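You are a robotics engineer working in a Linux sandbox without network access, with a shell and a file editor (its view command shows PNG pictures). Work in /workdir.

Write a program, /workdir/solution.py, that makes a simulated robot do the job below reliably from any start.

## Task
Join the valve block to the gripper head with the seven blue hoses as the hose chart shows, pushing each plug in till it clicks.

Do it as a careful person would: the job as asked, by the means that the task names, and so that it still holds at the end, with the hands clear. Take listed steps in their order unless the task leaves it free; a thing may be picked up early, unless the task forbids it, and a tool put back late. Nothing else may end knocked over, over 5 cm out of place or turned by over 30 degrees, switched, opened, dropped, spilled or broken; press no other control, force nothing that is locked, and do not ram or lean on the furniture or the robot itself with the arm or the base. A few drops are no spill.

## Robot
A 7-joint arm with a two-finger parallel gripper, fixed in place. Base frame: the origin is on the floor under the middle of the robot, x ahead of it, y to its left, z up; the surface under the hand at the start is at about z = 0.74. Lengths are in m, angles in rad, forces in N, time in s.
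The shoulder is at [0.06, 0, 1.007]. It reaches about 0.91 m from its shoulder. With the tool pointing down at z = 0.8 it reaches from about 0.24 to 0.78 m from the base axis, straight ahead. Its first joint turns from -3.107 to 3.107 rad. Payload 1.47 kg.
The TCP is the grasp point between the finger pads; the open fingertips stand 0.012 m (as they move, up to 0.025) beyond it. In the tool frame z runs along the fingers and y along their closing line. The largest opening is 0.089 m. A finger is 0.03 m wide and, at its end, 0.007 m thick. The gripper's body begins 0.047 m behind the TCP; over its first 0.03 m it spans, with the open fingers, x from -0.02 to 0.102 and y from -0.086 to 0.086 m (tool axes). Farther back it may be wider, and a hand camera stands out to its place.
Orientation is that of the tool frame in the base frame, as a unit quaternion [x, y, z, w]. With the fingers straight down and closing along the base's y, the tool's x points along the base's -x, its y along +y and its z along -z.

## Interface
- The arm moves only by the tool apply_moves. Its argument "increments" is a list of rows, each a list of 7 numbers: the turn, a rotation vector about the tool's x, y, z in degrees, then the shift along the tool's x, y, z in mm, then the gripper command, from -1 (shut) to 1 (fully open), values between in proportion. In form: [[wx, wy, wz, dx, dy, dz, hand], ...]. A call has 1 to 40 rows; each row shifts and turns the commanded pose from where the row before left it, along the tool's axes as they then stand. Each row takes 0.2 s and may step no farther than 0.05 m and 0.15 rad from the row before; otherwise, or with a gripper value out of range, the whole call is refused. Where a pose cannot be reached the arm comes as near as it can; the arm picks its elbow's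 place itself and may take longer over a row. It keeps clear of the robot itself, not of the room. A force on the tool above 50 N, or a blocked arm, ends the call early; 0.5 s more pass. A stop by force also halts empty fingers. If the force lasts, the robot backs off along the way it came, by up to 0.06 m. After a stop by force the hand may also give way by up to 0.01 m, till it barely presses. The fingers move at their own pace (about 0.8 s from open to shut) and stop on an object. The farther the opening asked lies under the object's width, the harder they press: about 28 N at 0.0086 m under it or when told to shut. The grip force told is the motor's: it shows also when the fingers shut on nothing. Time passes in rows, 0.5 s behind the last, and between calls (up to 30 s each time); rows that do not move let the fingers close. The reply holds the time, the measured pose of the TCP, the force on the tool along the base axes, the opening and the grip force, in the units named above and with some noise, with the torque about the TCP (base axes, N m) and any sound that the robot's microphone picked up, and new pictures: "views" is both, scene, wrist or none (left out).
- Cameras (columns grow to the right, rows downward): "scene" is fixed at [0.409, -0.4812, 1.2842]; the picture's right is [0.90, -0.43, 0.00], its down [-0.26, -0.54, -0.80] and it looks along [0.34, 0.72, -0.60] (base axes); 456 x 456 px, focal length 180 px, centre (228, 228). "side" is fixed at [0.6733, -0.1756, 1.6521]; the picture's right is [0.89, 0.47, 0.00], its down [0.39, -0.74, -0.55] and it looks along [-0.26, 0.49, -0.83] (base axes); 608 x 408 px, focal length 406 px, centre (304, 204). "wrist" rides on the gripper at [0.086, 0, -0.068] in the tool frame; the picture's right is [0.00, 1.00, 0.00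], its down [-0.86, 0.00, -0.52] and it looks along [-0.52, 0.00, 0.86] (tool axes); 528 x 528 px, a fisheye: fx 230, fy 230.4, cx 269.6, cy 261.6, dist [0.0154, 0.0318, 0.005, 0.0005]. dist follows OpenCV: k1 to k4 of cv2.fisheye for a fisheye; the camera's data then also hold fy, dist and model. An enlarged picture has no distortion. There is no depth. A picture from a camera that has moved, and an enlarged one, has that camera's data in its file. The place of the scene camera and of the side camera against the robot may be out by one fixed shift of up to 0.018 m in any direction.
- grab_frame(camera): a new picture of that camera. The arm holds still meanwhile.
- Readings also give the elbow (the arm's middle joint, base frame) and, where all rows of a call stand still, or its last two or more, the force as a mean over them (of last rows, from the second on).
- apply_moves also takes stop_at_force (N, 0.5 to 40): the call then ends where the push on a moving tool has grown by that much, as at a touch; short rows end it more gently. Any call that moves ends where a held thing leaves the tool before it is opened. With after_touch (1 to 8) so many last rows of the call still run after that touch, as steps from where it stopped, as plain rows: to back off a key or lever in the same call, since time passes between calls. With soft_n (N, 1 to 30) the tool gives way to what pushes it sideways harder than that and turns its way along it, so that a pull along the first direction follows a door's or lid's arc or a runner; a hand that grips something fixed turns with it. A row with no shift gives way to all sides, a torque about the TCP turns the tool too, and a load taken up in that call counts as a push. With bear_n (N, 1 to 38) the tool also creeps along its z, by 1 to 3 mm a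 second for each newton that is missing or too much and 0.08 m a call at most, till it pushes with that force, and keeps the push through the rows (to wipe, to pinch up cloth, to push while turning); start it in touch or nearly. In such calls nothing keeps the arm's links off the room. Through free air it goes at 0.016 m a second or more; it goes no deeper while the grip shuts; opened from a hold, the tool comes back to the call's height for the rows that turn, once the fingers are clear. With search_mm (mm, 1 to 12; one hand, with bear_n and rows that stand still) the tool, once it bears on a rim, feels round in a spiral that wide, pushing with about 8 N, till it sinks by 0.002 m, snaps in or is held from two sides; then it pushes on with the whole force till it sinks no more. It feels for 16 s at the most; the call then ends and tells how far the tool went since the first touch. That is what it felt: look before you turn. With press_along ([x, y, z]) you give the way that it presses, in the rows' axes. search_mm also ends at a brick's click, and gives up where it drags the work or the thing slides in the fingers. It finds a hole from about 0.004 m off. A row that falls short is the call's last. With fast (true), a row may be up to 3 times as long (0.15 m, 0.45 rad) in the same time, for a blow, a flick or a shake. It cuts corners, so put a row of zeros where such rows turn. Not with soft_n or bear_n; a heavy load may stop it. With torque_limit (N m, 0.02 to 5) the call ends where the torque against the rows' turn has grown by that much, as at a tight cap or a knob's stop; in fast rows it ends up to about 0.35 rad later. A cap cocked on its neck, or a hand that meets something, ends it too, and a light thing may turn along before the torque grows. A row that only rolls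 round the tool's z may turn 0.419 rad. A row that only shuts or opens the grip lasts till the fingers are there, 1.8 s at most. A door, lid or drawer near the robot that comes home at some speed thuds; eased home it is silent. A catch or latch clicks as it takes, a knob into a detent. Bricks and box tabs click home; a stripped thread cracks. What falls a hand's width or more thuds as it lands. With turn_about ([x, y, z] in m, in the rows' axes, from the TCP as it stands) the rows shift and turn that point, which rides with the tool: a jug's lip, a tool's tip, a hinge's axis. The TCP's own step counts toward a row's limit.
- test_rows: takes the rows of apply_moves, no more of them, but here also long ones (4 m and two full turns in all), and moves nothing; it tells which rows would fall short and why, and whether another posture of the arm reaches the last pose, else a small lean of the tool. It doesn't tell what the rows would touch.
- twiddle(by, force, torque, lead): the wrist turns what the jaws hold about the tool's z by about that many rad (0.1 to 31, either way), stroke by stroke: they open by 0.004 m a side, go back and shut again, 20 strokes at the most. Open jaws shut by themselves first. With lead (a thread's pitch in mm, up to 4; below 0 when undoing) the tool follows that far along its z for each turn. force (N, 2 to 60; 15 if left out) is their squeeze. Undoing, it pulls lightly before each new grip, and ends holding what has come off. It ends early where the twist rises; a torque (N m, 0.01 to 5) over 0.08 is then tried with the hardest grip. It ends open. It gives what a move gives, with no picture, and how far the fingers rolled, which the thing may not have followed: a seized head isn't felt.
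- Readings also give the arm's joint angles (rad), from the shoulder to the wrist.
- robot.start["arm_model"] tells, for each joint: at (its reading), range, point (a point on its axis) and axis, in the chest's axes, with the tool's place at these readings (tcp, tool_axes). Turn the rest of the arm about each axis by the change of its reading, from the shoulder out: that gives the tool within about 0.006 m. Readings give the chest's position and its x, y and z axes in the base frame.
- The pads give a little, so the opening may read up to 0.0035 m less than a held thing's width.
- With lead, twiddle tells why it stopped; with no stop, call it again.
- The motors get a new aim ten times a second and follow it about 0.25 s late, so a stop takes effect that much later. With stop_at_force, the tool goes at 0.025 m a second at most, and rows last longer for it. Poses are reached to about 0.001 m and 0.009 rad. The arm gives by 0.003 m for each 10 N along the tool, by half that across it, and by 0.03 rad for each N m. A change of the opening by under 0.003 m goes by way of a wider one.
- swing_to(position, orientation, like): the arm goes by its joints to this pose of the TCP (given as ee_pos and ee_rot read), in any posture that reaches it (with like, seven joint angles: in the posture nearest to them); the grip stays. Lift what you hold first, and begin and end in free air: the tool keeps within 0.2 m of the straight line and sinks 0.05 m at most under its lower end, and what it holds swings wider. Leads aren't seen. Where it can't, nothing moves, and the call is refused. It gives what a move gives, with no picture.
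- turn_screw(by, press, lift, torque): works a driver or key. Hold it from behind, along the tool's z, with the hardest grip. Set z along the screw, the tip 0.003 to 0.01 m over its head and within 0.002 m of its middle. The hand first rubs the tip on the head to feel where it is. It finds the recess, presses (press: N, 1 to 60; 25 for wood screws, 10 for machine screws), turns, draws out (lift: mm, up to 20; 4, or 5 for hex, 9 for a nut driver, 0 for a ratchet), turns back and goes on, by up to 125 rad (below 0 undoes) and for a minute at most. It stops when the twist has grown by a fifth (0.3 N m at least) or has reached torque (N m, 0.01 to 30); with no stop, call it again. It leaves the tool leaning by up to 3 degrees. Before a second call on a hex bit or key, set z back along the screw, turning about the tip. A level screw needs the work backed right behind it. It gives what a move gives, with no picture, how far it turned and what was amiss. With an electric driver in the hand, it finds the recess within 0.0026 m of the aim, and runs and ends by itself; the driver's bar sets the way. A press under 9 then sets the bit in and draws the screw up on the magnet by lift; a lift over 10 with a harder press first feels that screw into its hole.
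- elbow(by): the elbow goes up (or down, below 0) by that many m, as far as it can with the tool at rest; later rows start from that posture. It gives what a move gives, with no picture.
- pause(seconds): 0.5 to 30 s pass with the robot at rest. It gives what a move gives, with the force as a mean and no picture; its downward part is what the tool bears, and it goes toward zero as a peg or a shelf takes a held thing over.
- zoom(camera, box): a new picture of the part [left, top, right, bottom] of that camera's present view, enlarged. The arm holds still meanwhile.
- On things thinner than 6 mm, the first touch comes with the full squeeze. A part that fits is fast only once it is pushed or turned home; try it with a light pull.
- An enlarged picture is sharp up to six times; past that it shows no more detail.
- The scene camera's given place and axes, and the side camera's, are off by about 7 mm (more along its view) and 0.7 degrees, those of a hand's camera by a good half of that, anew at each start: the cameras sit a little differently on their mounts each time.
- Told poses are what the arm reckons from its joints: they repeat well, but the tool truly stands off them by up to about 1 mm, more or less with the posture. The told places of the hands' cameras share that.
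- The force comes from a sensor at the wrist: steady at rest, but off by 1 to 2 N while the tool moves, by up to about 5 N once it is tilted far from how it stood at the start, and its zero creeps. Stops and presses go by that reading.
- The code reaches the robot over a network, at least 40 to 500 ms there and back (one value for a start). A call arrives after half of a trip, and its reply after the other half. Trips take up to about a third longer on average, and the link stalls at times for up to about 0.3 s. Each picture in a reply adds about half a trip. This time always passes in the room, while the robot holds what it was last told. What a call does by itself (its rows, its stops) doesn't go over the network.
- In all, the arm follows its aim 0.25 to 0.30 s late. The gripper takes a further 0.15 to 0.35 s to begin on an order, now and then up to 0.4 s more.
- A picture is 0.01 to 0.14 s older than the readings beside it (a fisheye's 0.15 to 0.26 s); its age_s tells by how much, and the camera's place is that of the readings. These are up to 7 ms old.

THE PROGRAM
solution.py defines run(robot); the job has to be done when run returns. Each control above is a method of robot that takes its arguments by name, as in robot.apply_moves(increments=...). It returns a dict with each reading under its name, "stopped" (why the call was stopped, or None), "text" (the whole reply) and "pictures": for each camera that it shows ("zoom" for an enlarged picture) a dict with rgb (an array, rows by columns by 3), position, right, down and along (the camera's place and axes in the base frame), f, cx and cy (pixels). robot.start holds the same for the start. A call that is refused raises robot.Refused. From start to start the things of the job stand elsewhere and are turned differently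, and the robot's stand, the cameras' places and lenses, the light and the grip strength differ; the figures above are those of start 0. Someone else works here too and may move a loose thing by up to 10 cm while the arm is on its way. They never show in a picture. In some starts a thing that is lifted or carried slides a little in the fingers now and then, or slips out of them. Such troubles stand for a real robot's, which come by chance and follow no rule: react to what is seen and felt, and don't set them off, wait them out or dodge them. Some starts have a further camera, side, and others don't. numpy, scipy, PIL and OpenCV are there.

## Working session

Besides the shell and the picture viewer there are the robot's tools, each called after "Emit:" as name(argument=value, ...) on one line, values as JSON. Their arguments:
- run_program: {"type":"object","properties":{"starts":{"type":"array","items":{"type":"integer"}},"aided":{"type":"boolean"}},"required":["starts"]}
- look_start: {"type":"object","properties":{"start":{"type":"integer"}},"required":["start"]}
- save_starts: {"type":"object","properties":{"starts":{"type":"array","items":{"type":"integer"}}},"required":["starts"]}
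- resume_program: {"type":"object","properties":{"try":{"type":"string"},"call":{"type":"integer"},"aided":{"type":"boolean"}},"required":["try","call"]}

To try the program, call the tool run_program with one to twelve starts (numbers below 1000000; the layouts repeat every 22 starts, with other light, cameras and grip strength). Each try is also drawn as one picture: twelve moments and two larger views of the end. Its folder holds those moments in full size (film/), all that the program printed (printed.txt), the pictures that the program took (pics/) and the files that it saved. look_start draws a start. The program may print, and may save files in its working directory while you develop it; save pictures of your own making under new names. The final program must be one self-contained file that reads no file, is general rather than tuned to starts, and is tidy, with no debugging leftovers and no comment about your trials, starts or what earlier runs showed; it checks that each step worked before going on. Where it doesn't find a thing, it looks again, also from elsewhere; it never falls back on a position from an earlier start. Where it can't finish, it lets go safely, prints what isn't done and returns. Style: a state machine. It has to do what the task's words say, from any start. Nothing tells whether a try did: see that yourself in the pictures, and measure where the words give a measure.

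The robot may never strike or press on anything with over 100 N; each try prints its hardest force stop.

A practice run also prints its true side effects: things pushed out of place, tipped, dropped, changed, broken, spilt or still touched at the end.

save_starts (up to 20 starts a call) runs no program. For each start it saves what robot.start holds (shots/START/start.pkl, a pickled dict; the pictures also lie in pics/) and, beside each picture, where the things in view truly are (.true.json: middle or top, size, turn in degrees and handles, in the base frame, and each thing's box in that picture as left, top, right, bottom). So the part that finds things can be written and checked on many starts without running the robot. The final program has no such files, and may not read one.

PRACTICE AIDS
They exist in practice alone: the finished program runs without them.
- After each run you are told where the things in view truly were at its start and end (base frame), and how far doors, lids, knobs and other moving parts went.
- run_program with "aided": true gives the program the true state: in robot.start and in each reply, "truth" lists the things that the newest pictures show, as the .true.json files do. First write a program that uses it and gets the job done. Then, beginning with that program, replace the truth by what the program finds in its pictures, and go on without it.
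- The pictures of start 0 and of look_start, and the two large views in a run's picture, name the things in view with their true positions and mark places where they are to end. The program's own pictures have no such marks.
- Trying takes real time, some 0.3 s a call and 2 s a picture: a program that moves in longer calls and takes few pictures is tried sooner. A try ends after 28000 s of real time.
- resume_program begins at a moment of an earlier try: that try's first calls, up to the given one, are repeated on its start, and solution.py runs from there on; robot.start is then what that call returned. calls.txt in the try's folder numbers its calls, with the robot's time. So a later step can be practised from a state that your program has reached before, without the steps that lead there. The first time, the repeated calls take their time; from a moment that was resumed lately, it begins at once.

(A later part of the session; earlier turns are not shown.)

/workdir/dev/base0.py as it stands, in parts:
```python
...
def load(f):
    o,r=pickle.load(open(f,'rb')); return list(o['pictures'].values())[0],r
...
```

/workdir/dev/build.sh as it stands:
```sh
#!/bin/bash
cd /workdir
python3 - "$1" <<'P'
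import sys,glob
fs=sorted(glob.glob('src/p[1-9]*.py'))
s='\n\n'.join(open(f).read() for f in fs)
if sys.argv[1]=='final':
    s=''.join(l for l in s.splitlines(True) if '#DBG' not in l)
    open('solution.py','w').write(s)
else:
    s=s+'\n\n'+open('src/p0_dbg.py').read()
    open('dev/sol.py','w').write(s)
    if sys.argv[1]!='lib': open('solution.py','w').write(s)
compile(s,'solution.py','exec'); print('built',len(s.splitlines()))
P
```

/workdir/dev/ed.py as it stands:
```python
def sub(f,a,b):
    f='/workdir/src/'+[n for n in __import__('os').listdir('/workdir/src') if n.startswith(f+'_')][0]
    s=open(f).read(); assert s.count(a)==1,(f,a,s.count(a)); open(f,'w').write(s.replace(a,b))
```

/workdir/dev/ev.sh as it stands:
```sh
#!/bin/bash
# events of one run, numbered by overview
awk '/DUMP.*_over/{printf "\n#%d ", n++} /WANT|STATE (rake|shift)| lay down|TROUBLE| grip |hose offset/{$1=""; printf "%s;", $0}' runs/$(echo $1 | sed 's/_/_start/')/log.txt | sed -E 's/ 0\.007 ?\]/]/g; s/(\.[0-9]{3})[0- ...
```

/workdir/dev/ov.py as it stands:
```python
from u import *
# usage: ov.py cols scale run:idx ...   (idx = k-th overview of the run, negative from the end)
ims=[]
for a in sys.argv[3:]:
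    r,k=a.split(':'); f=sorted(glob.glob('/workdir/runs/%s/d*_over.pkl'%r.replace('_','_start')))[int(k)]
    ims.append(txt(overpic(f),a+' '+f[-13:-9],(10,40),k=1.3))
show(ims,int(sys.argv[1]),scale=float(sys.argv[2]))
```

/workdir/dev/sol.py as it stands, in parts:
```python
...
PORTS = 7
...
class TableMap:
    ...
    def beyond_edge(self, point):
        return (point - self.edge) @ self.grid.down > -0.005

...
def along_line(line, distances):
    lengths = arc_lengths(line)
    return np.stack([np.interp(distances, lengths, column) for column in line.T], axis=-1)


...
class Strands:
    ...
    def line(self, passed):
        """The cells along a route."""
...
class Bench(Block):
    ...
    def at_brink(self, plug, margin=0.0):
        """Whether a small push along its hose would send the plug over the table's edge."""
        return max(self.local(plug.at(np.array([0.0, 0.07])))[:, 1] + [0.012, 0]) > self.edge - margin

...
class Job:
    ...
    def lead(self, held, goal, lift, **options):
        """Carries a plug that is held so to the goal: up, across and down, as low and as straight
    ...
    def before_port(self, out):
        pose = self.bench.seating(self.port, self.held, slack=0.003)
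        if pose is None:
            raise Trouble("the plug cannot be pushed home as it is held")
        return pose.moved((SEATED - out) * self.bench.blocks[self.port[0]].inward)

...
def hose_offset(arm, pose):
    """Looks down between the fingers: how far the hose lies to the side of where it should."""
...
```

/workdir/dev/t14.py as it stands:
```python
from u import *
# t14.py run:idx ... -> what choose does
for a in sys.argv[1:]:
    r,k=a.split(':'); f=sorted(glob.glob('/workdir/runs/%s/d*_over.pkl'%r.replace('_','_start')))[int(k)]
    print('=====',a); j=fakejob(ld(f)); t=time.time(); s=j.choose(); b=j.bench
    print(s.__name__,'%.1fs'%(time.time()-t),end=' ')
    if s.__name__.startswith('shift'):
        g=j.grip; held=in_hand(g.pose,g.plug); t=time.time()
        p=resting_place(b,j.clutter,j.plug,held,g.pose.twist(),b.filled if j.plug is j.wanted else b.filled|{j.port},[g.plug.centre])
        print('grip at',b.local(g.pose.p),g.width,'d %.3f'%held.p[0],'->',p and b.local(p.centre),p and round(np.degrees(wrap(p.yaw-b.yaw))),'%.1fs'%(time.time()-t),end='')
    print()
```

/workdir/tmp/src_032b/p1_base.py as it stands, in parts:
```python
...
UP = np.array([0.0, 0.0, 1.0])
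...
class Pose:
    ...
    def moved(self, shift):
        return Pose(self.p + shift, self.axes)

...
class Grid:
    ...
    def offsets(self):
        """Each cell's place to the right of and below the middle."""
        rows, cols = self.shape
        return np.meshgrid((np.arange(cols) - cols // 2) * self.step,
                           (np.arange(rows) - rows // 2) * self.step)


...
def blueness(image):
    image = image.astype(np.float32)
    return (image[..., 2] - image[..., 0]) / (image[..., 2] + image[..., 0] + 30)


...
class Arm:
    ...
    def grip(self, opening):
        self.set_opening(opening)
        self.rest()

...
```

View /workdir/tmp/a.png

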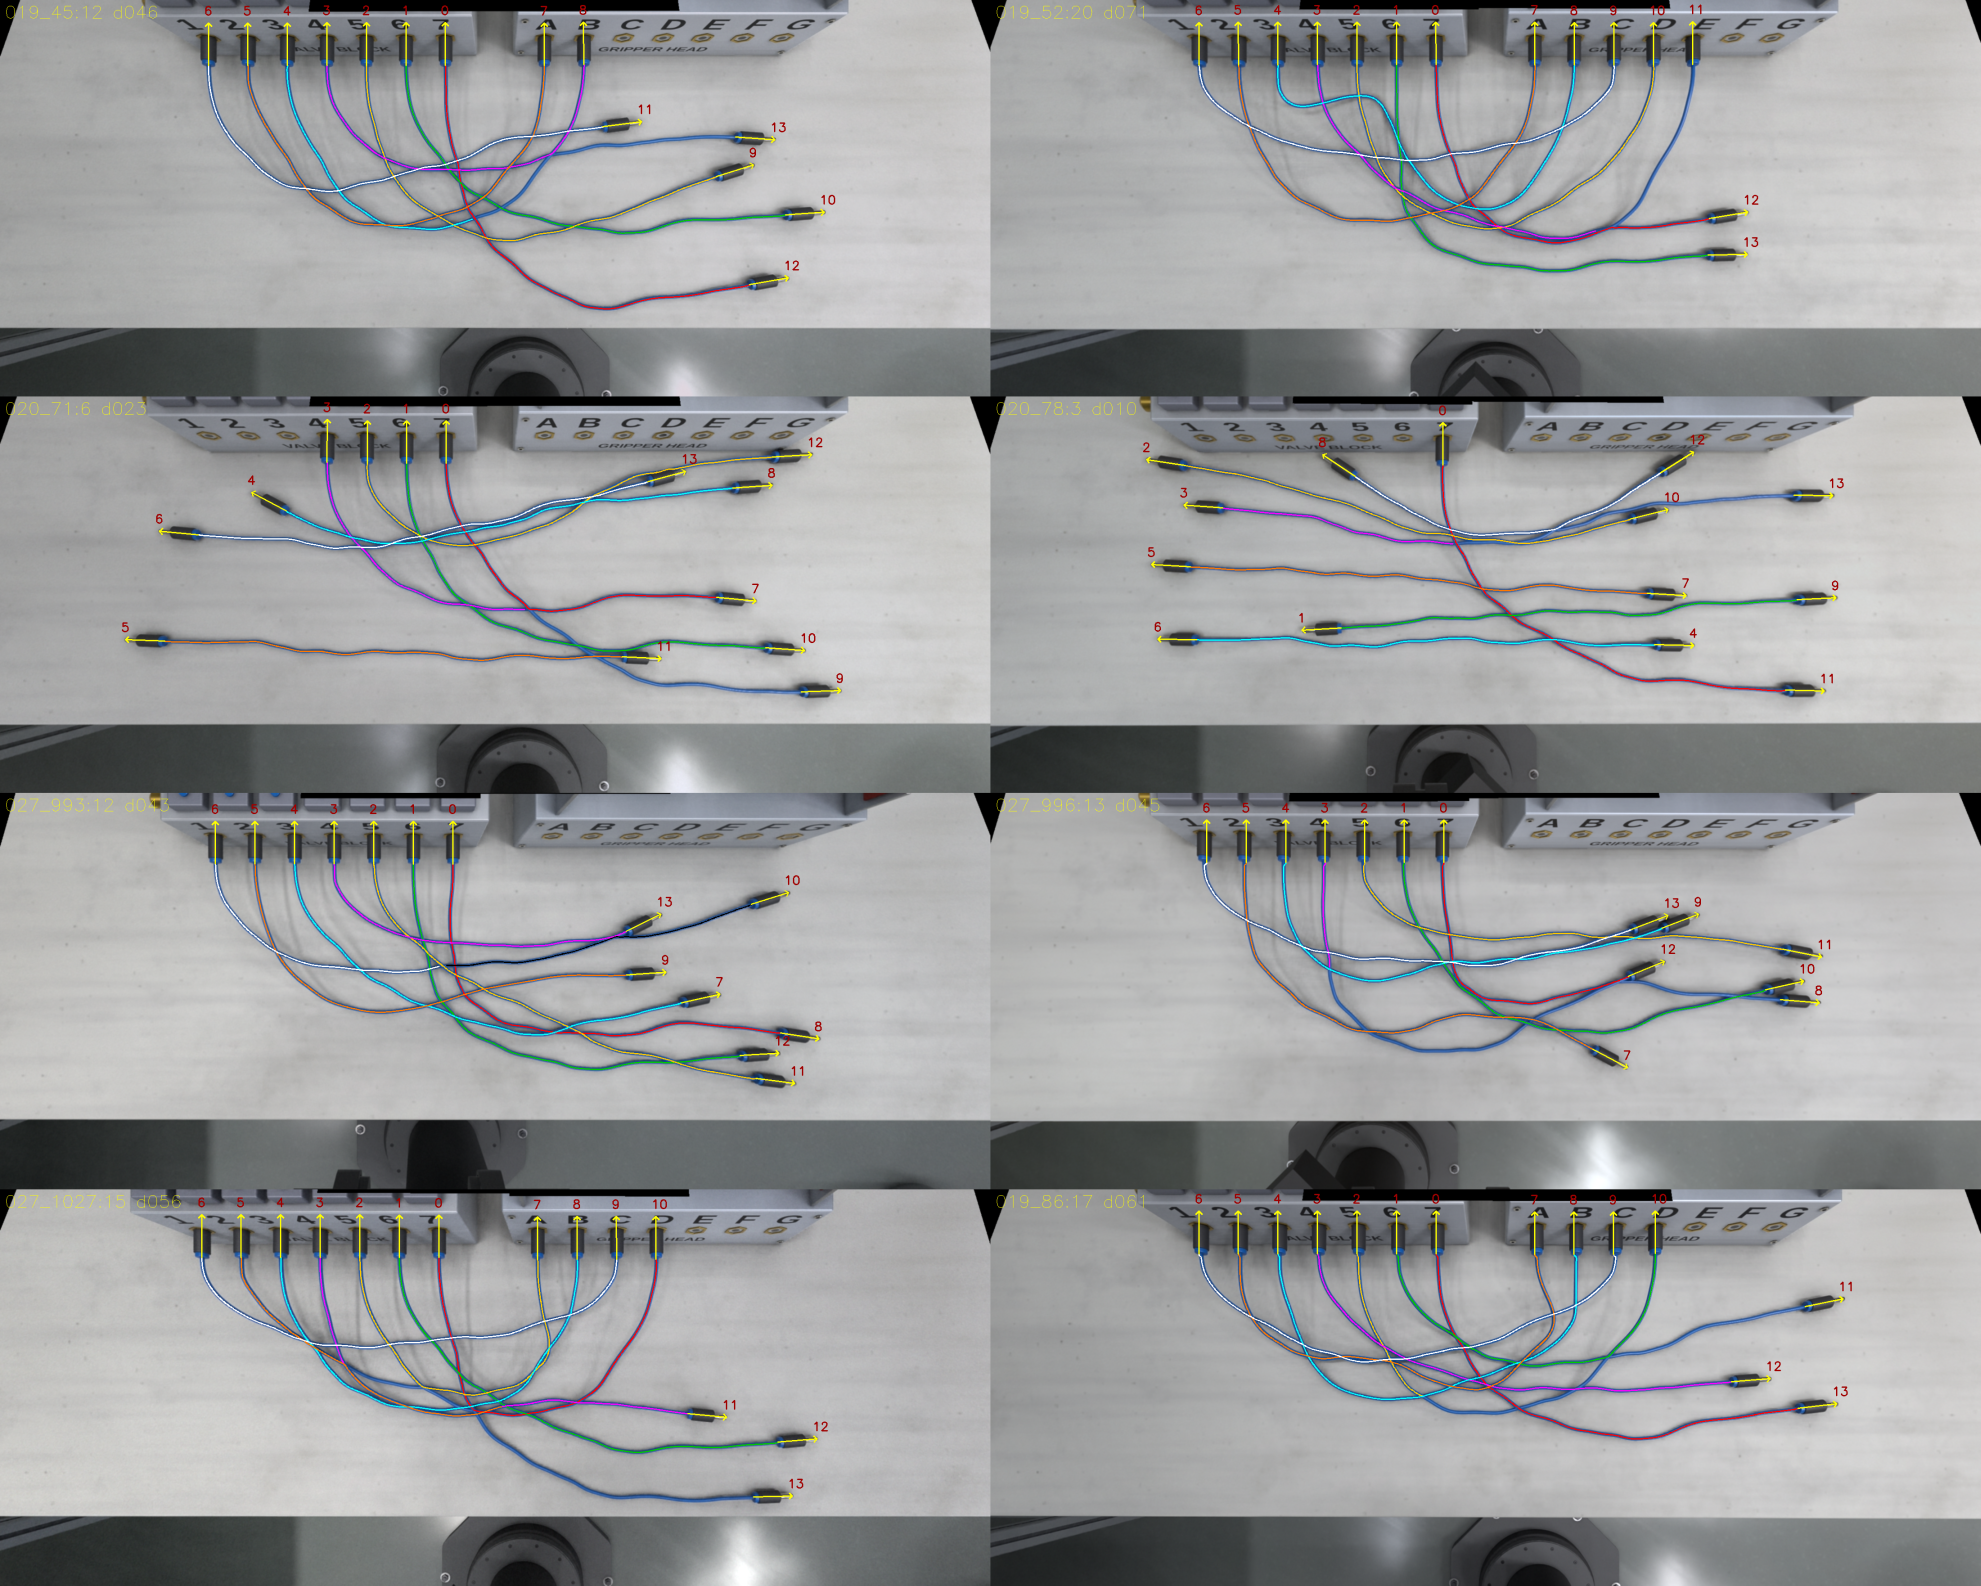

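```bash
cd /workdir/dev; python3 - <<'E'
from ed import sub
sub('p5','''    # Where one strand runs into another, leave open which of them goes on.
''','''    # Where one strand runs into another or has a kink, leave open how it goes on.
''')
sub('p5','''        labels, count = ndimage.label(~ndimage.binary_dilation(near))
''','''        bend = np.zeros(len(line))
        bend[6:-6] = np.linalg.norm(line[12:] - 2 * line[6:-6] + line[:-12], axis=1)
        kinks = (bend > 2.6) & (bend == ndimage.maximum_filter1d(bend, 25))
        labels, count = ndimage.label(~ndimage.binary_dilation(near | ndimage.binary_dilation(kinks)))
''')
sub('p5','''    if len(plugs) == 2 * PORTS:           # no plug is out of sight
''','''    if len(plugs) >= 2 * PORTS - 1:       # no two plugs can lack a partner
''')
sub('p5','''        if plug.mate is None and table.beyond_edge(plug.hose[-1]) and not table.beyond_edge(plug.hose[0]):
            hose = plug.hose[np.nonzero(~table.beyond_edge(plug.hose))[0][-1]::-1]
''','''        last = plug.hose[-1]
        hose = np.vstack([plug.hose, np.linspace(last, 2 * last - along_line(plug.hose[::-1], 0.03), 30)[1:]])
        beyond = table.beyond_edge(hose)
        if plug.mate is None and beyond[-30:].any() and not beyond[:2].any():
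            hose = hose[np.nonzero(~beyond[:-1] & beyond[1:])[0][-1]::-1]
''')
E
cd ..; dev/build.sh lib; cd dev;  OMP_NUM_THREADS=1 python3 t40.py sol new2; python3 t41.py new new2 x
```

```text
built 2168
218
210.03142547607422
old short 40 alone<2 16 <5 33 mean alone 13.44 cost 4.88 wrong 5
new short 29 alone<2 15 <5 26 mean alone 14.01 cost 3.88 wrong 1
018_44:3      0 18.4 1.0 w0 -> 0 3.5 1.4 w0
018_47:2      0 20.9 2.7 w1 -> 0 9.8 3.6 w1
018_47:3      0 21.4 0.9 w0 -> 0 12.0 1.4 w0
018_47:4      0 24.0 0.8 w0 -> 0 12.0 1.7 w0
019_45:12 PAIR 4 8.2 31.5 w1 -> 0 15.8 2.7 w0
019_52:20 PAIR 4 4.4 33.0 w1 -> 0 7.9 5.8 w0
019_86:17 PAIR 4 5.2 32.6 w1 -> 0 5.2 5.2 w0
020_107:2      0 18.6 3.5 w0 -> 0 13.1 5.5 w0
020_71:6 PAIR 4 4.4 32.4 w0 -> 0 24.2 0.7 w0
020_78:3 PAIR 4 4.5 36.5 w0 -> 0 10.8 0.7 w0
027_1027:15 PAIR 5 3.6 34.6 w2 -> 0 3.7 5.4 w0
027_993:12 PAIR 4 2.0 23.4 w0 -> 0 18.9 3.3 w0
027_996:13 PAIR 4 6.2 37.7 w0 -> 0 7.9 5.8 w0
030_2018:12 PAIR 0 5.0 6.2 w0 -> 0 6.4 5.6 w0
032_129:0 PAIR 1 5.0 3.8 w0 -> 1 15.7 6.9 w0
032_173:0 PAIR 2 5.8 6.1 w0 -> 1 15.9 6.8 w0
032_173:2 PAIR 2 0.0 8.2 w0 -> 2 0.0 12.6 w0
032_173:3 PAIR 2 0.0 7.8 w0 -> 3 0.0 13.1 w0
032_2021:4      0 17.8 0.4 w0 -> 0 8.5 0.8 w0
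030_2018:17      0 18.0 1.7 w0 -> 0 9.7 2.1 w0
020_75:8      0 19.5 2.1 w0 -> 0 6.6 3.5 w0
030_2014:19      0 11.3 3.6 w0 -> 0 7.5 6.3 w0
027_993:23      0 7.7 3.1 w0 -> 0 1.7 5.3 w0
027_995:21      0 17.7 3.4 w0 -> 0 8.3 3.9 w0
027_998:2      0 30.0 0.5 w0 -> 0 23.1 0.6 w0
032_173:14      0 11.2 8.4 w0 -> 0 0.5 10.7 w0
030_2019:7      0 26.9 0.5 w0 -> 0 20.7 1.3 w0
027_990:4      0 21.0 0.5 w0 -> 0 17.9 1.0 w0
019_85:22      0 9.8 10.6 w0 -> 2 9.3 11.6 w0
018_47:2 0 9.8 3.6 w1; 018_59:17 0 0.7 5.3 w0; 018_59:18 0 0.9 5.2 w0; 019_60:16 0 1.4 6.8 w0; 019_60:17 0 0.4 8.3 w0; 019_60:18 0 1.8 5.8 w0; 019_60:19 0 1.9 8.4 w0; 020_107:7 0 1.7 2.2 w0; 020_81:18 0 0.1 6.8 w0; 027_1027:18 0 1.7 5.6 w0; 030_2013:18 0 1.6 5.6 w0; 032_173:2 2 0.0 12.6 w0; 032_173:3 3 0.0 13.1 w0; 019_60:23 0 1.0 10.9 w0; 027_993:23 0 1.7 5.3 w0; 032_173:14 0 0.5 10.7 w0; 019_85:22 2 9.3 11.6 w0
```

```bash
cd /workdir/dev; python3 ov.py 2 0.45 030_2018:11 030_2018:12 030_2018:13 018_47:2 019_85:22 027_993:23 > /dev/null; python3 - <<'E'
import pickle,glob
f=sorted(glob.glob('/workdir/runs/030_start2018/d*_over.pkl'))[12]
for n in ('new','new2'): print([(p[0],round(p[1],3),round(p[2],1)) for p in pickle.load(open('/workdir/tmp/tr_%s.pkl'%n,'rb'))[f]])
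E
```

```text
[(9, 0.511, 0.1), (5, 0.512, 0.2), (7, 0.514, 0.4), (11, 0.508, 0.1), (8, 0.508, 3.5), (1, 0.512, 0.2), (13, 0.506, 0.3), (2, 0.514, 0.4), (4, 0.508, 3.5), (0, 0.511, 0.1), (12, 0.501, 1.7), (3, 0.508, 0.1), (10, 0.501, 1.7), (6, 0.506, 0.3)]
[(9, 0.511, 0.1), (5, 0.512, 0.2), (7, 0.514, 0.4), (11, 0.508, 0.3), (12, 0.502, 2.9), (1, 0.512, 0.2), (13, 0.506, 0.7), (2, 0.514, 0.4), (10, 0.508, 1.0), (0, 0.511, 0.1), (8, 0.508, 1.0), (3, 0.508, 0.3), (4, 0.502, 2.9), (6, 0.506, 0.7)]
```

View /workdir/tmp/a.png

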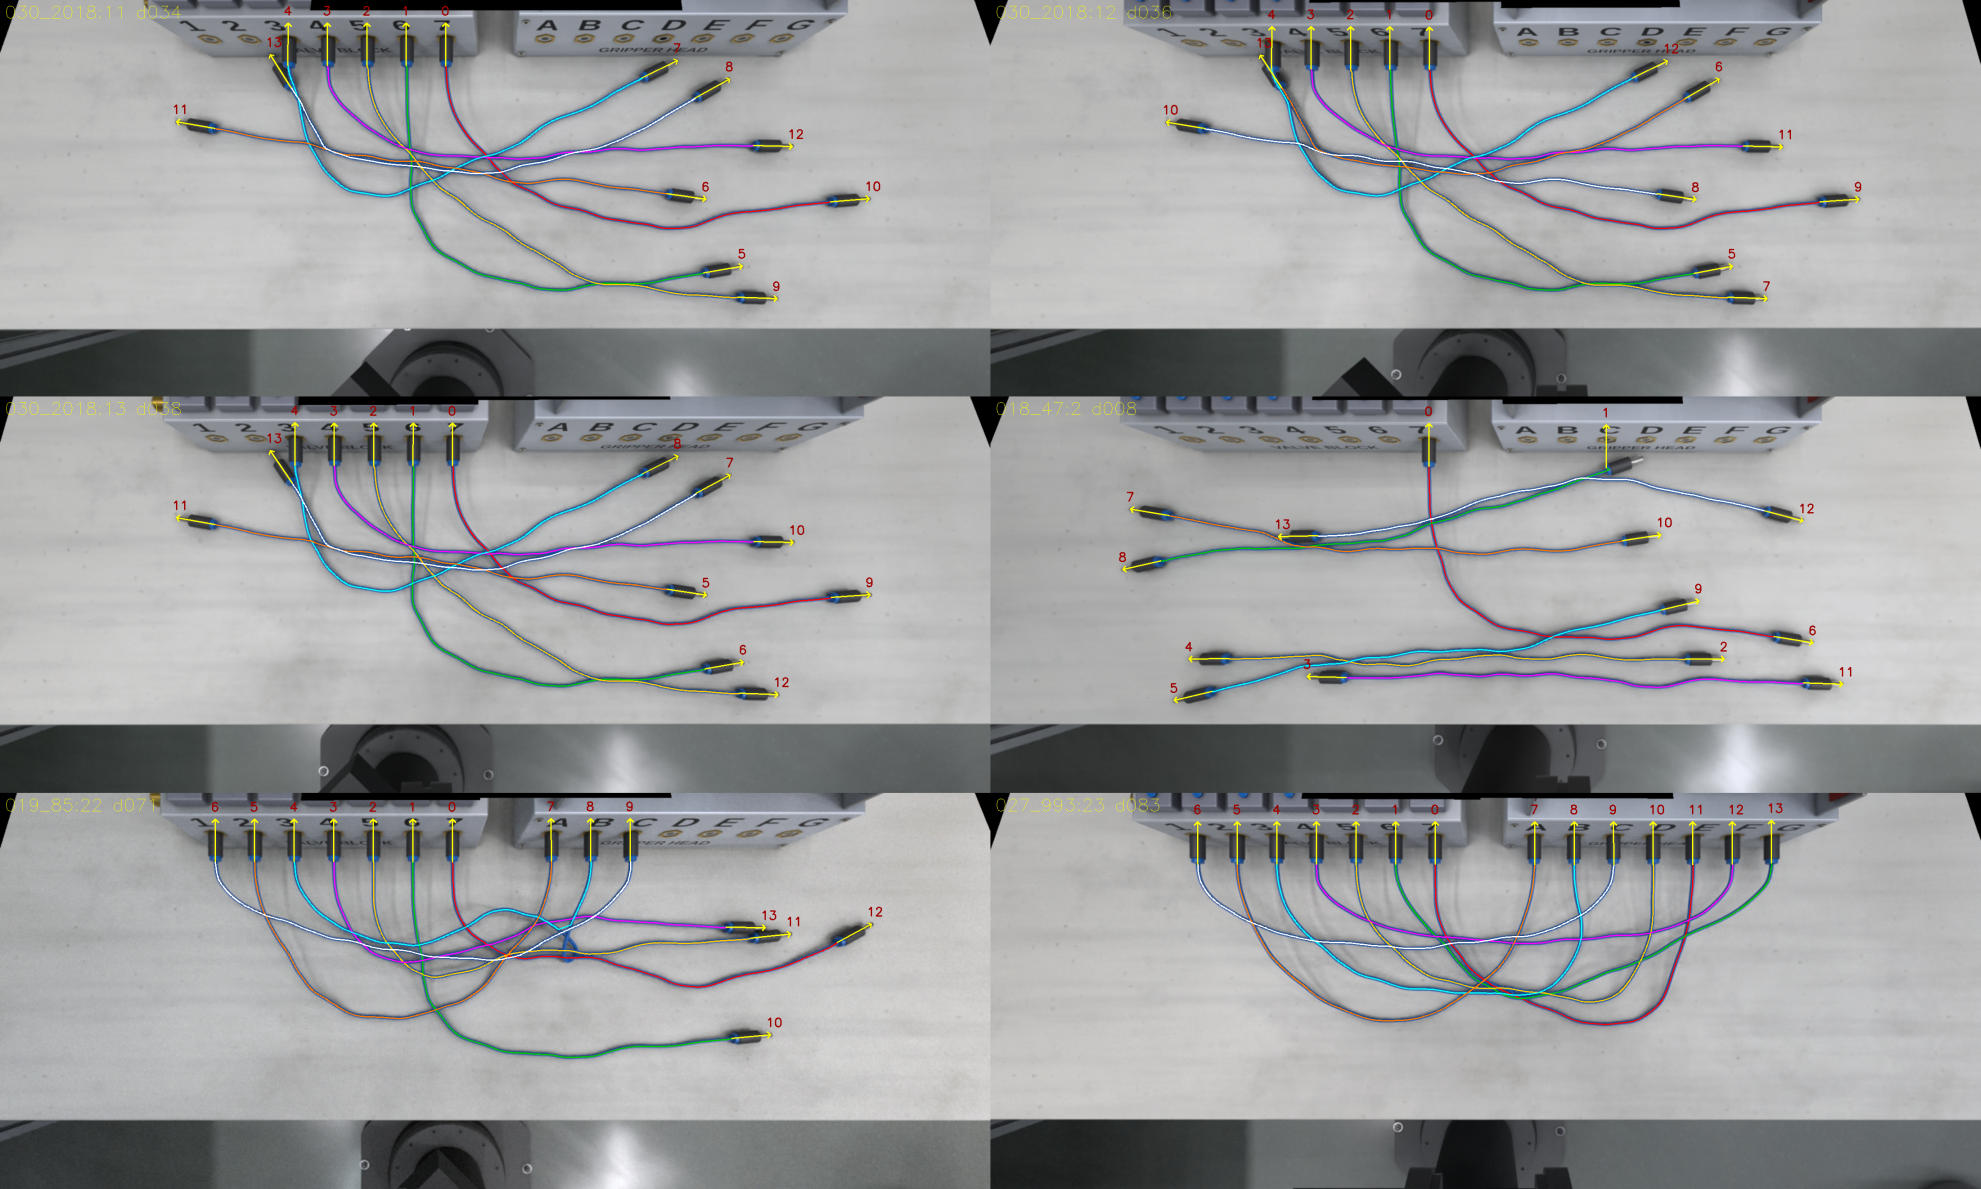

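```bash
cd /workdir; dev/build.sh dev; cd dev; python3 t14.py 032_129:0 | tail -2
```

```text
built 2168
shift [-0.0378  0.3168  0.002 ] shift_by_hose 0.6420 0.0000
shift_by_hose 0.3s grip at [-0.0258  0.292   0.025 ] 0.004 d 0.155 -> [-0.2378  0.16    0.007 ] 87 0.3s
```

Emit:
run_program(starts=[2021,129,151,173])

```text
start 2021: the program ran to its end; ended at 160 s after 120 calls; force stops 0; side effects: none; picture: runs/033_start2021/film.png
truly, at the start (base frame, m): blue air hose middle [0.31, 0.223, 0.743]; hose plug middle [0.114, 0.414, 0.747], turned 45.0 degrees; hose plug middle [0.504, 0.03, 0.747], turned -135.0 degrees; blue air hose middle [0.204, 0.302, 0.743]; hose plug middle [0.015, 0.5, 0.747], turned 44.0 degrees; hose plug middle [0.392, 0.104, 0.747], turned -136.0 degrees; blue air hose middle [0.425, 0.219, 0.744]; hose plug middle [0.22, 0.39, 0.747], turned 35.0 degrees; hose plug middle [0.663, 0.088, 0.747], turned -123.0 degrees; blue air hose middle [0.31, 0.441, 0.746]; hose plug middle [0.156, 0.639, 0.747], turned 47.0 degrees; hose plug middle [0.272, 0.226, 0.75], turned 123.0 degrees; blue air hose middle [0.348, 0.202, 0.734]; hose plug middle [0.184, 0.219, 0.619], turned -156.0 degrees; hose plug middle [0.535, 0.051, 0.747], turned -146.0 degrees; blue air hose middle [0.31, 0.408, 0.743]
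truly, at the end (base frame, m): blue air hose middle [0.31, 0.222, 0.743]; hose plug middle [0.115, 0.415, 0.747], turned 48.0 degrees; hose plug middle [0.505, 0.031, 0.747], turned -135.0 degrees; blue air hose middle [0.205, 0.303, 0.743]; hose plug middle [0.015, 0.501, 0.747], turned 44.0 degrees; hose plug middle [0.393, 0.104, 0.747], turned -136.0 degrees; blue air hose middle [0.461, 0.231, 0.753]; hose plug middle [0.42, 0.455, 0.788], turned -45.0 degrees; hose plug middle [0.665, 0.092, 0.747], turned -102.0 degrees; blue air hose middle [0.335, 0.451, 0.744]; hose plug middle [0.152, 0.642, 0.747], turned 51.0 degrees; hose plug middle [0.433, 0.206, 0.747], turned -165.0 degrees; blue air hose middle [0.336, 0.265, 0.744]; hose plug middle [0.175, 0.469, 0.747], turned 67.0 degrees; hose plug middle [0.524, 0.083, 0.747], turned -120.0 degrees; blue air hose middle [0.31, 0.408, 0.743]
Chart: 1-C, 2-A, 3-B, 4-F, 5-D, 6-G, 7-E

start 129: the program ran to its end; ended at 158 s after 120 calls; force stops 0; side effects: none; picture: runs/033_start129/film.png
truly, at the start (base frame, m): blue air hose middle [0.31, 0.223, 0.743]; hose plug middle [0.114, 0.414, 0.747], turned 45.0 degrees; hose plug middle [0.504, 0.03, 0.747], turned -135.0 degrees; blue air hose middle [0.204, 0.302, 0.743]; hose plug middle [0.015, 0.5, 0.747], turned 44.0 degrees; hose plug middle [0.392, 0.104, 0.747], turned -136.0 degrees; blue air hose middle [0.425, 0.219, 0.744]; hose plug middle [0.22, 0.39, 0.747], turned 35.0 degrees; hose plug middle [0.663, 0.088, 0.747], turned -123.0 degrees; blue air hose middle [0.31, 0.441, 0.746]; hose plug middle [0.156, 0.639, 0.747], turned 47.0 degrees; hose plug middle [0.272, 0.226, 0.75], turned 123.0 degrees; blue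 air hose middle [0.348, 0.202, 0.734]; hose plug middle [0.184, 0.219, 0.619], turned -156.0 degrees; hose plug middle [0.535, 0.051, 0.747], turned -146.0 degrees; blue air hose middle [0.31, 0.408, 0.743]
truly, at the end (base frame, m): blue air hose middle [0.31, 0.223, 0.743]; hose plug middle [0.115, 0.415, 0.747], turned 49.0 degrees; hose plug middle [0.505, 0.031, 0.747], turned -135.0 degrees; blue air hose middle [0.205, 0.303, 0.743]; hose plug middle [0.015, 0.501, 0.747], turned 44.0 degrees; hose plug middle [0.392, 0.104, 0.747], turned -136.0 degrees; blue air hose middle [0.459, 0.231, 0.753]; hose plug middle [0.42, 0.455, 0.788], turned -45.0 degrees; hose plug middle [0.663, 0.093, 0.747], turned -101.0 degrees; blue air hose middle [0.332, 0.448, 0.744]; hose plug middle [0.153, 0.642, 0.747], turned 50.0 degrees; hose plug middle [0.434, 0.203, 0.747], turned -162.0 degrees; blue air hose middle [0.337, 0.265, 0.744]; hose plug middle [0.179, 0.472, 0.747], turned 64.0 degrees; hose plug middle [0.523, 0.078, 0.747], turned -124.0 degrees; blue air hose middle [0.31, 0.408, 0.743]
Chart: 1-C, 2-A, 3-B, 4-F, 5-D, 6-G, 7-E

start 151: the program ran to its end; ended at 194 s after 119 calls; force stops 0; side effects: none; picture: runs/033_start151/film.png
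truly, at the start (base frame, m): blue air hose middle [0.31, 0.223, 0.743]; hose plug middle [0.114, 0.414, 0.747], turned 45.0 degrees; hose plug middle [0.504, 0.03, 0.747], turned -135.0 degrees; blue air hose middle [0.204, 0.303, 0.743]; hose plug middle [0.015, 0.5, 0.747], turned 44.0 degrees; hose plug middle [0.392, 0.104, 0.747], turned -136.0 degrees; blue air hose middle [0.425, 0.219, 0.744]; hose plug middle [0.22, 0.39, 0.747], turned 35.0 degrees; hose plug middle [0.663, 0.088, 0.747], turned -123.0 degrees; blue air hose middle [0.31, 0.441, 0.746]; hose plug middle [0.156, 0.639, 0.747], turned 47.0 degrees; hose plug middle [0.272, 0.226, 0.75], turned 123.0 degrees; blue air hose middle [0.348, 0.202, 0.734]; hose plug middle [0.184, 0.219, 0.619], turned -156.0 degrees; hose plug middle [0.535, 0.051, 0.747], turned -146.0 degrees; blue air hose middle [0.309, 0.408, 0.743]
truly, at the end (base frame, m): blue air hose middle [0.311, 0.224, 0.743]; hose plug middle [0.115, 0.414, 0.747], turned 50.0 degrees; hose plug middle [0.505, 0.031, 0.747], turned -135.0 degrees; blue air hose middle [0.204, 0.303, 0.743]; hose plug middle [0.015, 0.501, 0.747], turned 44.0 degrees; hose plug middle [0.392, 0.104, 0.747], turned -136.0 degrees; blue air hose middle [0.459, 0.235, 0.751]; hose plug middle [0.42, 0.455, 0.788], turned -44.0 degrees; hose plug middle [0.664, 0.092, 0.747], turned -105.0 degrees; blue air hose middle [0.33, 0.447, 0.743]; hose plug middle [0.153, 0.641, 0.747], turned 51.0 degrees; hose plug middle [0.446, 0.207, 0.747], turned -151.0 degrees; blue air hose middle [0.346, 0.324, 0.744]; hose plug middle [0.186, 0.443, 0.747], turned 113.0 degrees; hose plug middle [0.485, 0.111, 0.747], turned -129.0 degrees; blue air hose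 middle [0.31, 0.408, 0.743]
Chart: 1-C, 2-A, 3-B, 4-F, 5-D, 6-G, 7-E

start 173: the program ran to its end; ended at 191 s after 119 calls; force stops 0; side effects: none; picture: runs/033_start173/film.png
truly, at the start (base frame, m): blue air hose middle [0.31, 0.223, 0.743]; hose plug middle [0.114, 0.414, 0.747], turned 45.0 degrees; hose plug middle [0.504, 0.03, 0.747], turned -135.0 degrees; blue air hose middle [0.204, 0.302, 0.743]; hose plug middle [0.015, 0.5, 0.747], turned 44.0 degrees; hose plug middle [0.392, 0.104, 0.747], turned -136.0 degrees; blue air hose middle [0.425, 0.219, 0.744]; hose plug middle [0.22, 0.39, 0.747], turned 35.0 degrees; hose plug middle [0.663, 0.088, 0.747], turned -123.0 degrees; blue air hose middle [0.31, 0.441, 0.746]; hose plug middle [0.156, 0.639, 0.747], turned 47.0 degrees; hose plug middle [0.272, 0.226, 0.75], turned 123.0 degrees; blue air hose middle [0.348, 0.202, 0.734]; hose plug middle [0.184, 0.219, 0.619], turned -156.0 degrees; hose plug middle [0.535, 0.051, 0.747], turned -146.0 degrees; blue air hose middle [0.31, 0.408, 0.743]
truly, at the end (base frame, m): blue air hose middle [0.312, 0.225, 0.743]; hose plug middle [0.116, 0.415, 0.747], turned 52.0 degrees; hose plug middle [0.505, 0.031, 0.747], turned -135.0 degrees; blue air hose middle [0.209, 0.3, 0.743]; hose plug middle [0.019, 0.497, 0.747], turned 44.0 degrees; hose plug middle [0.396, 0.101, 0.747], turned -135.0 degrees; blue air hose middle [0.455, 0.232, 0.752]; hose plug middle [0.42, 0.455, 0.788], turned -44.0 degrees; hose plug middle [0.659, 0.093, 0.747], turned -104.0 degrees; blue air hose middle [0.338, 0.462, 0.744]; hose plug middle [0.149, 0.646, 0.747], turned 51.0 degrees; hose plug middle [0.418, 0.221, 0.747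], turned 179.0 degrees; blue air hose middle [0.339, 0.265, 0.744]; hose plug middle [0.174, 0.479, 0.747], turned -139.0 degrees; hose plug middle [0.512, 0.061, 0.747], turned 57.0 degrees; blue air hose middle [0.31, 0.408, 0.743]
Chart: 1-C, 2-A, 3-B, 4-F, 5-D, 6-G, 7-E
```

```bash
cd /workdir; for r in 2021 129 151 173; do dev/ev.sh 033_$r 0 4 | cut -c1-200; done; cd dev; python3 ov.py 2 0.36 033_2021:1 033_129:1 033_151:1 033_173:1 >/dev/null; python3 - <<'E'
import cv2,glob,numpy as np
a=cv2.imread('/workdir/tmp/a.png')
rows=[a]
for s in (2021,151):
    r=np.hstack([cv2.resize(cv2.imread(f),(528,528)) for f in sorted(glob.glob('/workdir/runs/033_start%d/peek*'%s))[:3]])
    rows.append(cv2.resize(r,(a.shape[1],528)))
cv2.imwrite('/workdir/tmp/a.png',np.vstack(rows))
E
```

```text
#0  WANT 7 [0.318 0.212] 15.590; shift_by_hose; hose offset 0.001 0.428; lay down [-0.238 0.16] 86.961 0.153;
#1  WANT 7 [-0.129 0.200] 36.615; shift_by_plug; grip 0.774 0.026 [5.329 -0. ] 0.004; lay down [0.135 0.17] -114.601 0.011;
#2  WANT 7 [-0.128 0.199] 37.120; grip -0.034 0.026 [7. 0.] 0.001;
#3 
#0  WANT 7 [0.317 0.211] 13.178; shift_by_hose; hose offset -0.000 0.442; lay down [-0.238 0.16] 87.077 0.152;
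#1  WANT 7 [-0.131 0.197] 36.798; shift_by_plug; grip 0.300 0.026 [-0.354 0. ] 0.005; lay down [0.140 0.17] -113.191 0.010;
#2  WANT 7 [-0.131 0.199] 37.435; grip -0.034 0.026 [7. 0.] 0.001;
#3 
#0  WANT 7 [0.318 0.211] 15.900; shift_by_hose; hose offset 0.004 0.329; lay down [-0.237 0.16] 87.254 0.154;
#1  WANT 7 [-0.142 0.193] 37.243; shift_by_plug; grip 0.575 0.026 [2.611 0. ] 0.004; lay down [0.136 0.16] -92.431 0.010;
#2  WANT 7 [-0.142 0.190] 37.326; grip -0.034 0.026 [7. 0.] 0.001;
#3 
#0  WANT 7 [0.316 0.211] 14.746; shift_by_hose; hose offset -0.000 0.445; lay down [-0.238 0.16] 87.071 0.152;
#1  WANT 7 [-0.136 0.197] 37.161; shift_by_plug; grip 1.325 0.026 [-9.108 0. ] 0.004; lay down [0.113 0.17] -116.661 0.010;
#2  WANT 7 [-0.137 0.197] 29.536; grip -0.034 0.026 [7. 0.] 0.001;
#3 
```

View /workdir/tmp/a.png

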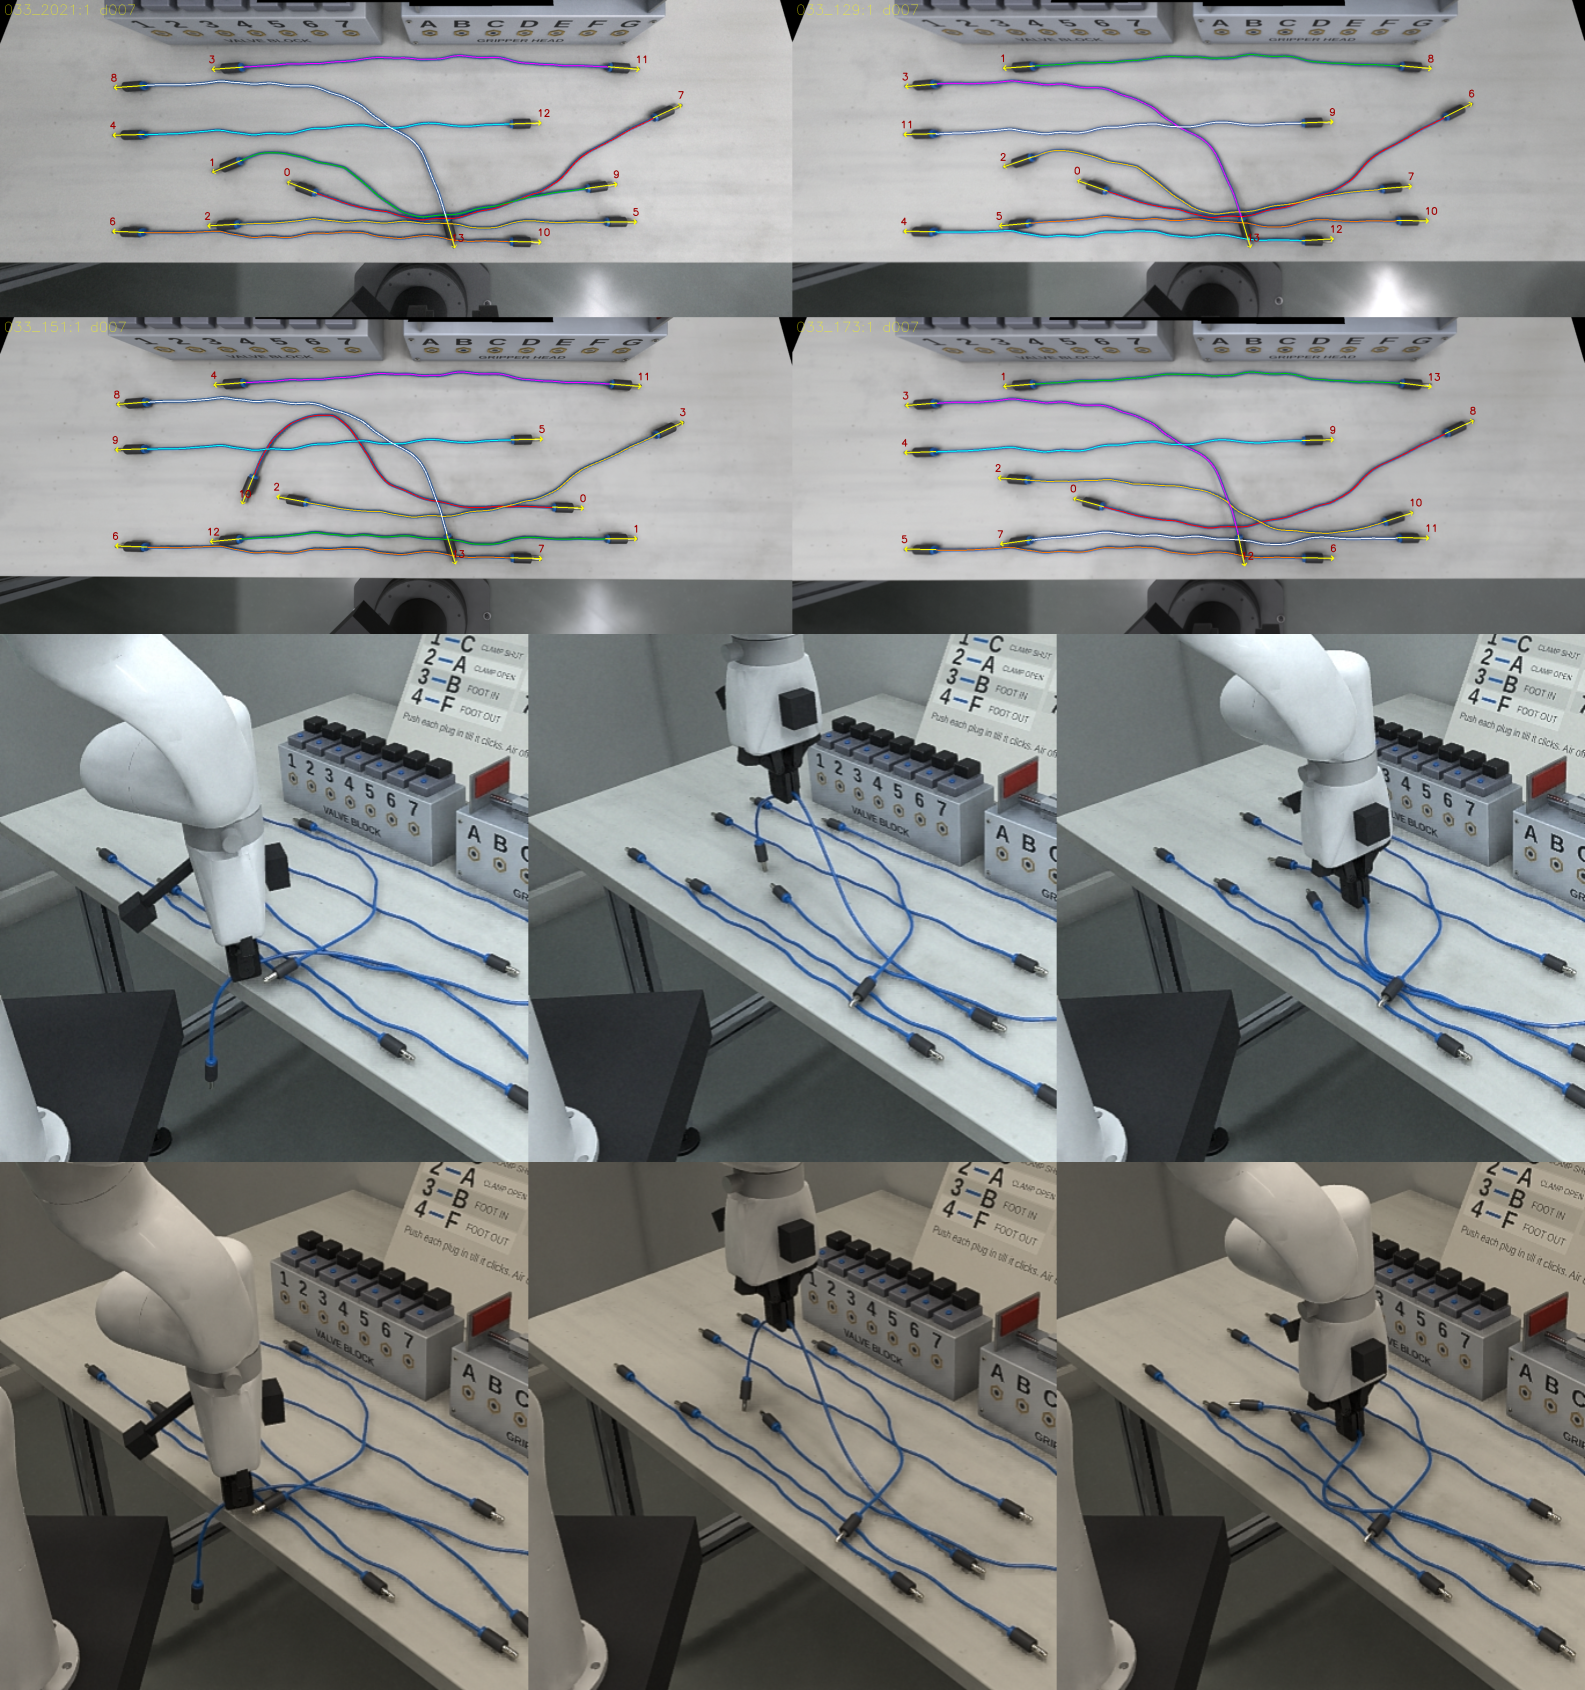

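```bash
cd /workdir/dev; grep -n "stopped\|force" ../runs/032_start173/log.txt | awk 'length>150' | cut -c1-220 | head -8; python3 - <<'E'
from ed import sub
sub('p9','''    def lead(self, held, goal, lift, **options):
        """Carries a plug that is held so to the goal: up, across and down, as low and as straight
        as the blocks allow, and without tugging at the hose's other plug."""''','''    def lead(self, held, goal, lift, most_force):
        """Carries a plug that is held so to the goal: up, across and down, as low and as straight
        as the blocks allow, and without tugging at the hose's other plug."""''')
sub('p9','''step=0.03, settle=1, **options):''','''step=0.03, settle=1, stop_at_force=most_force):''')
sub('p9','''        self.lead(held, landing.moved(0.015 * UP), 0.015, stop_at_force=7)
''','''        self.lead(held, landing.moved(0.015 * UP), lift=0.015 + 0.25 * droop, most_force=7)
''')
sub('p9','''self.lead(self.held, self.before_port(0.075), 0.035)''','''self.lead(self.held, self.before_port(0.075), lift=0.035, most_force=12)''')
sub('p9','''hose_offset(arm, grip.pose)''','''hose_offset(arm, self.table, grip.pose)''')
sub('p9','''def hose_offset(arm, pose):''','''def hose_offset(arm, table, pose):''')
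sub('p9','''    blue = blueness(image).mean(axis=0)
    asides = grid.offsets()[0][0]
''','''    asides, alongs = grid.offsets()[0][0], grid.offsets()[1][:, 0]
    blue = (blueness(image) * ~table.beyond_edge(middle + np.outer(alongs, grid.down))[:, None]).mean(axis=0)
''')
sub('p9','''        """The plugs to move before the port is filled: first those that may go over the table's
        edge, then those that its hose would shut in; each time the outermost first."""''','''        """The plugs to move before the port is filled: first those that may go over the table's
        edge, then those that its hose would shut in; each time the outermost first.  While a
        loose hose hangs over the edge, the others are left alone: they may be all that holds it."""''')
sub('p9','''        return ([plug for plug in loose if bench.at_brink(plug) and (plug.hidden or plug is not self.wanted)]
''','''        if hanging := [plug for plug in loose if plug.hidden and plug.mate.port is None]:
            return hanging
        return ([plug for plug in loose if bench.at_brink(plug) and (plug.hidden or plug is not self.wanted)]
''')
sub('p9','''        # What lies against a hanging hose may be all that holds it.
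''','')
sub('p0','STOP = 1','STOP = 0')
E
grep -n "def offsets" -A8 ../src/p1_base.py; cd ..; dev/build.sh dev; dev/build.sh lib
```

```text
99:  235    . 127.3000 [0.4124 0.4467 0.8086] F [-4.67 -5.23  0.89] w 0.0140 [ 0.7  0.5  0.2  1.9 -0.2  0.7  0.2] snap [0.0076, 0.0078, 0.0014] stopped in row 3: it sank and bears again, or is held from two sides; 
148:  317    . 174.4000 [0.3837 0.4752 0.8101] F [-4.72 -5.27  1.16] w 0.0136 [ 0.9  0.5  0.   1.8 -0.1  0.7  0.3] snap [0.0051, 0.0057, 0.0014] stopped in row 3: it sank and bears again, or is held from two sides; 
229:  479    . 254.3000 [0.356  0.5038 0.8102] F [-3.42 -5.03  0.85] w 0.0140 [ 1.3  0.5 -0.3  1.8  0.2  0.7  0.1] snap [0.0046, 0.0051, 0.0009] stopped in row 3: it sank and bears again, or is held from two sides; 
267:  522    . 284.9000 [0.2681 0.2258 0.7656] F [ 0.4  0.3 -0.7] w 0.0168 [ 0.9 -0.1 -0.   2.8 -0.   0.4 -0.2]   stopped in row 1: the force on the tool changed by as much as was aske
351:  765    . 385.4000 [0.3272 0.5321 0.8112] F [-4.33 -5.78  0.82] w 0.0140 [ 1.4  0.6 -0.3  1.7  0.2  0.8  0.2] snap [0.0071, 0.0077, 0.0014] stopped in row 3: it sank and bears again, or is held from two sides; 
512: 1025    . 543.8000 [0.2986 0.5602 0.8086] F [-3.64 -4.41  0.11] w 0.0140 [ 1.2  0.6 -0.1  1.7 -0.   0.8  0.4] snap [0.007, 0.0079, 0.0011] stopped in row 3: it sank and bears again, or is held from two sides; 
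561: 1100    . 591.9000 [0.27   0.5884 0.8101] F [-4.22 -4.22  0.89] w 0.0140 [ 1.6  0.7 -0.5  1.6  0.4  0.9  0.3] snap [0.0069, 0.0077, 0.001] stopped in row 3: it sank and bears again, or is held from two sides; 
611: 1175    . 641.3000 [0.2423 0.6173 0.8101] F [-3.9  -4.61  1.09] w 0.0136 [ 1.4  0.7 -0.1  1.5  0.   0.9  0.5] snap [0.0049, 0.0057, 0.0012] stopped in row 3: it sank and bears again, or is held from two sides; 
156:    def offsets(self):
157-        """Each cell's place to the right of and below the middle."""
158-        rows, cols = self.shape
159-        return np.meshgrid((np.arange(cols) - cols // 2) * self.step,
160-                           (np.arange(rows) - rows // 2) * self.step)
161-
162-
163-# --------------------------------------------------------------------------- pictures
164-
built 2170
built 2170
```

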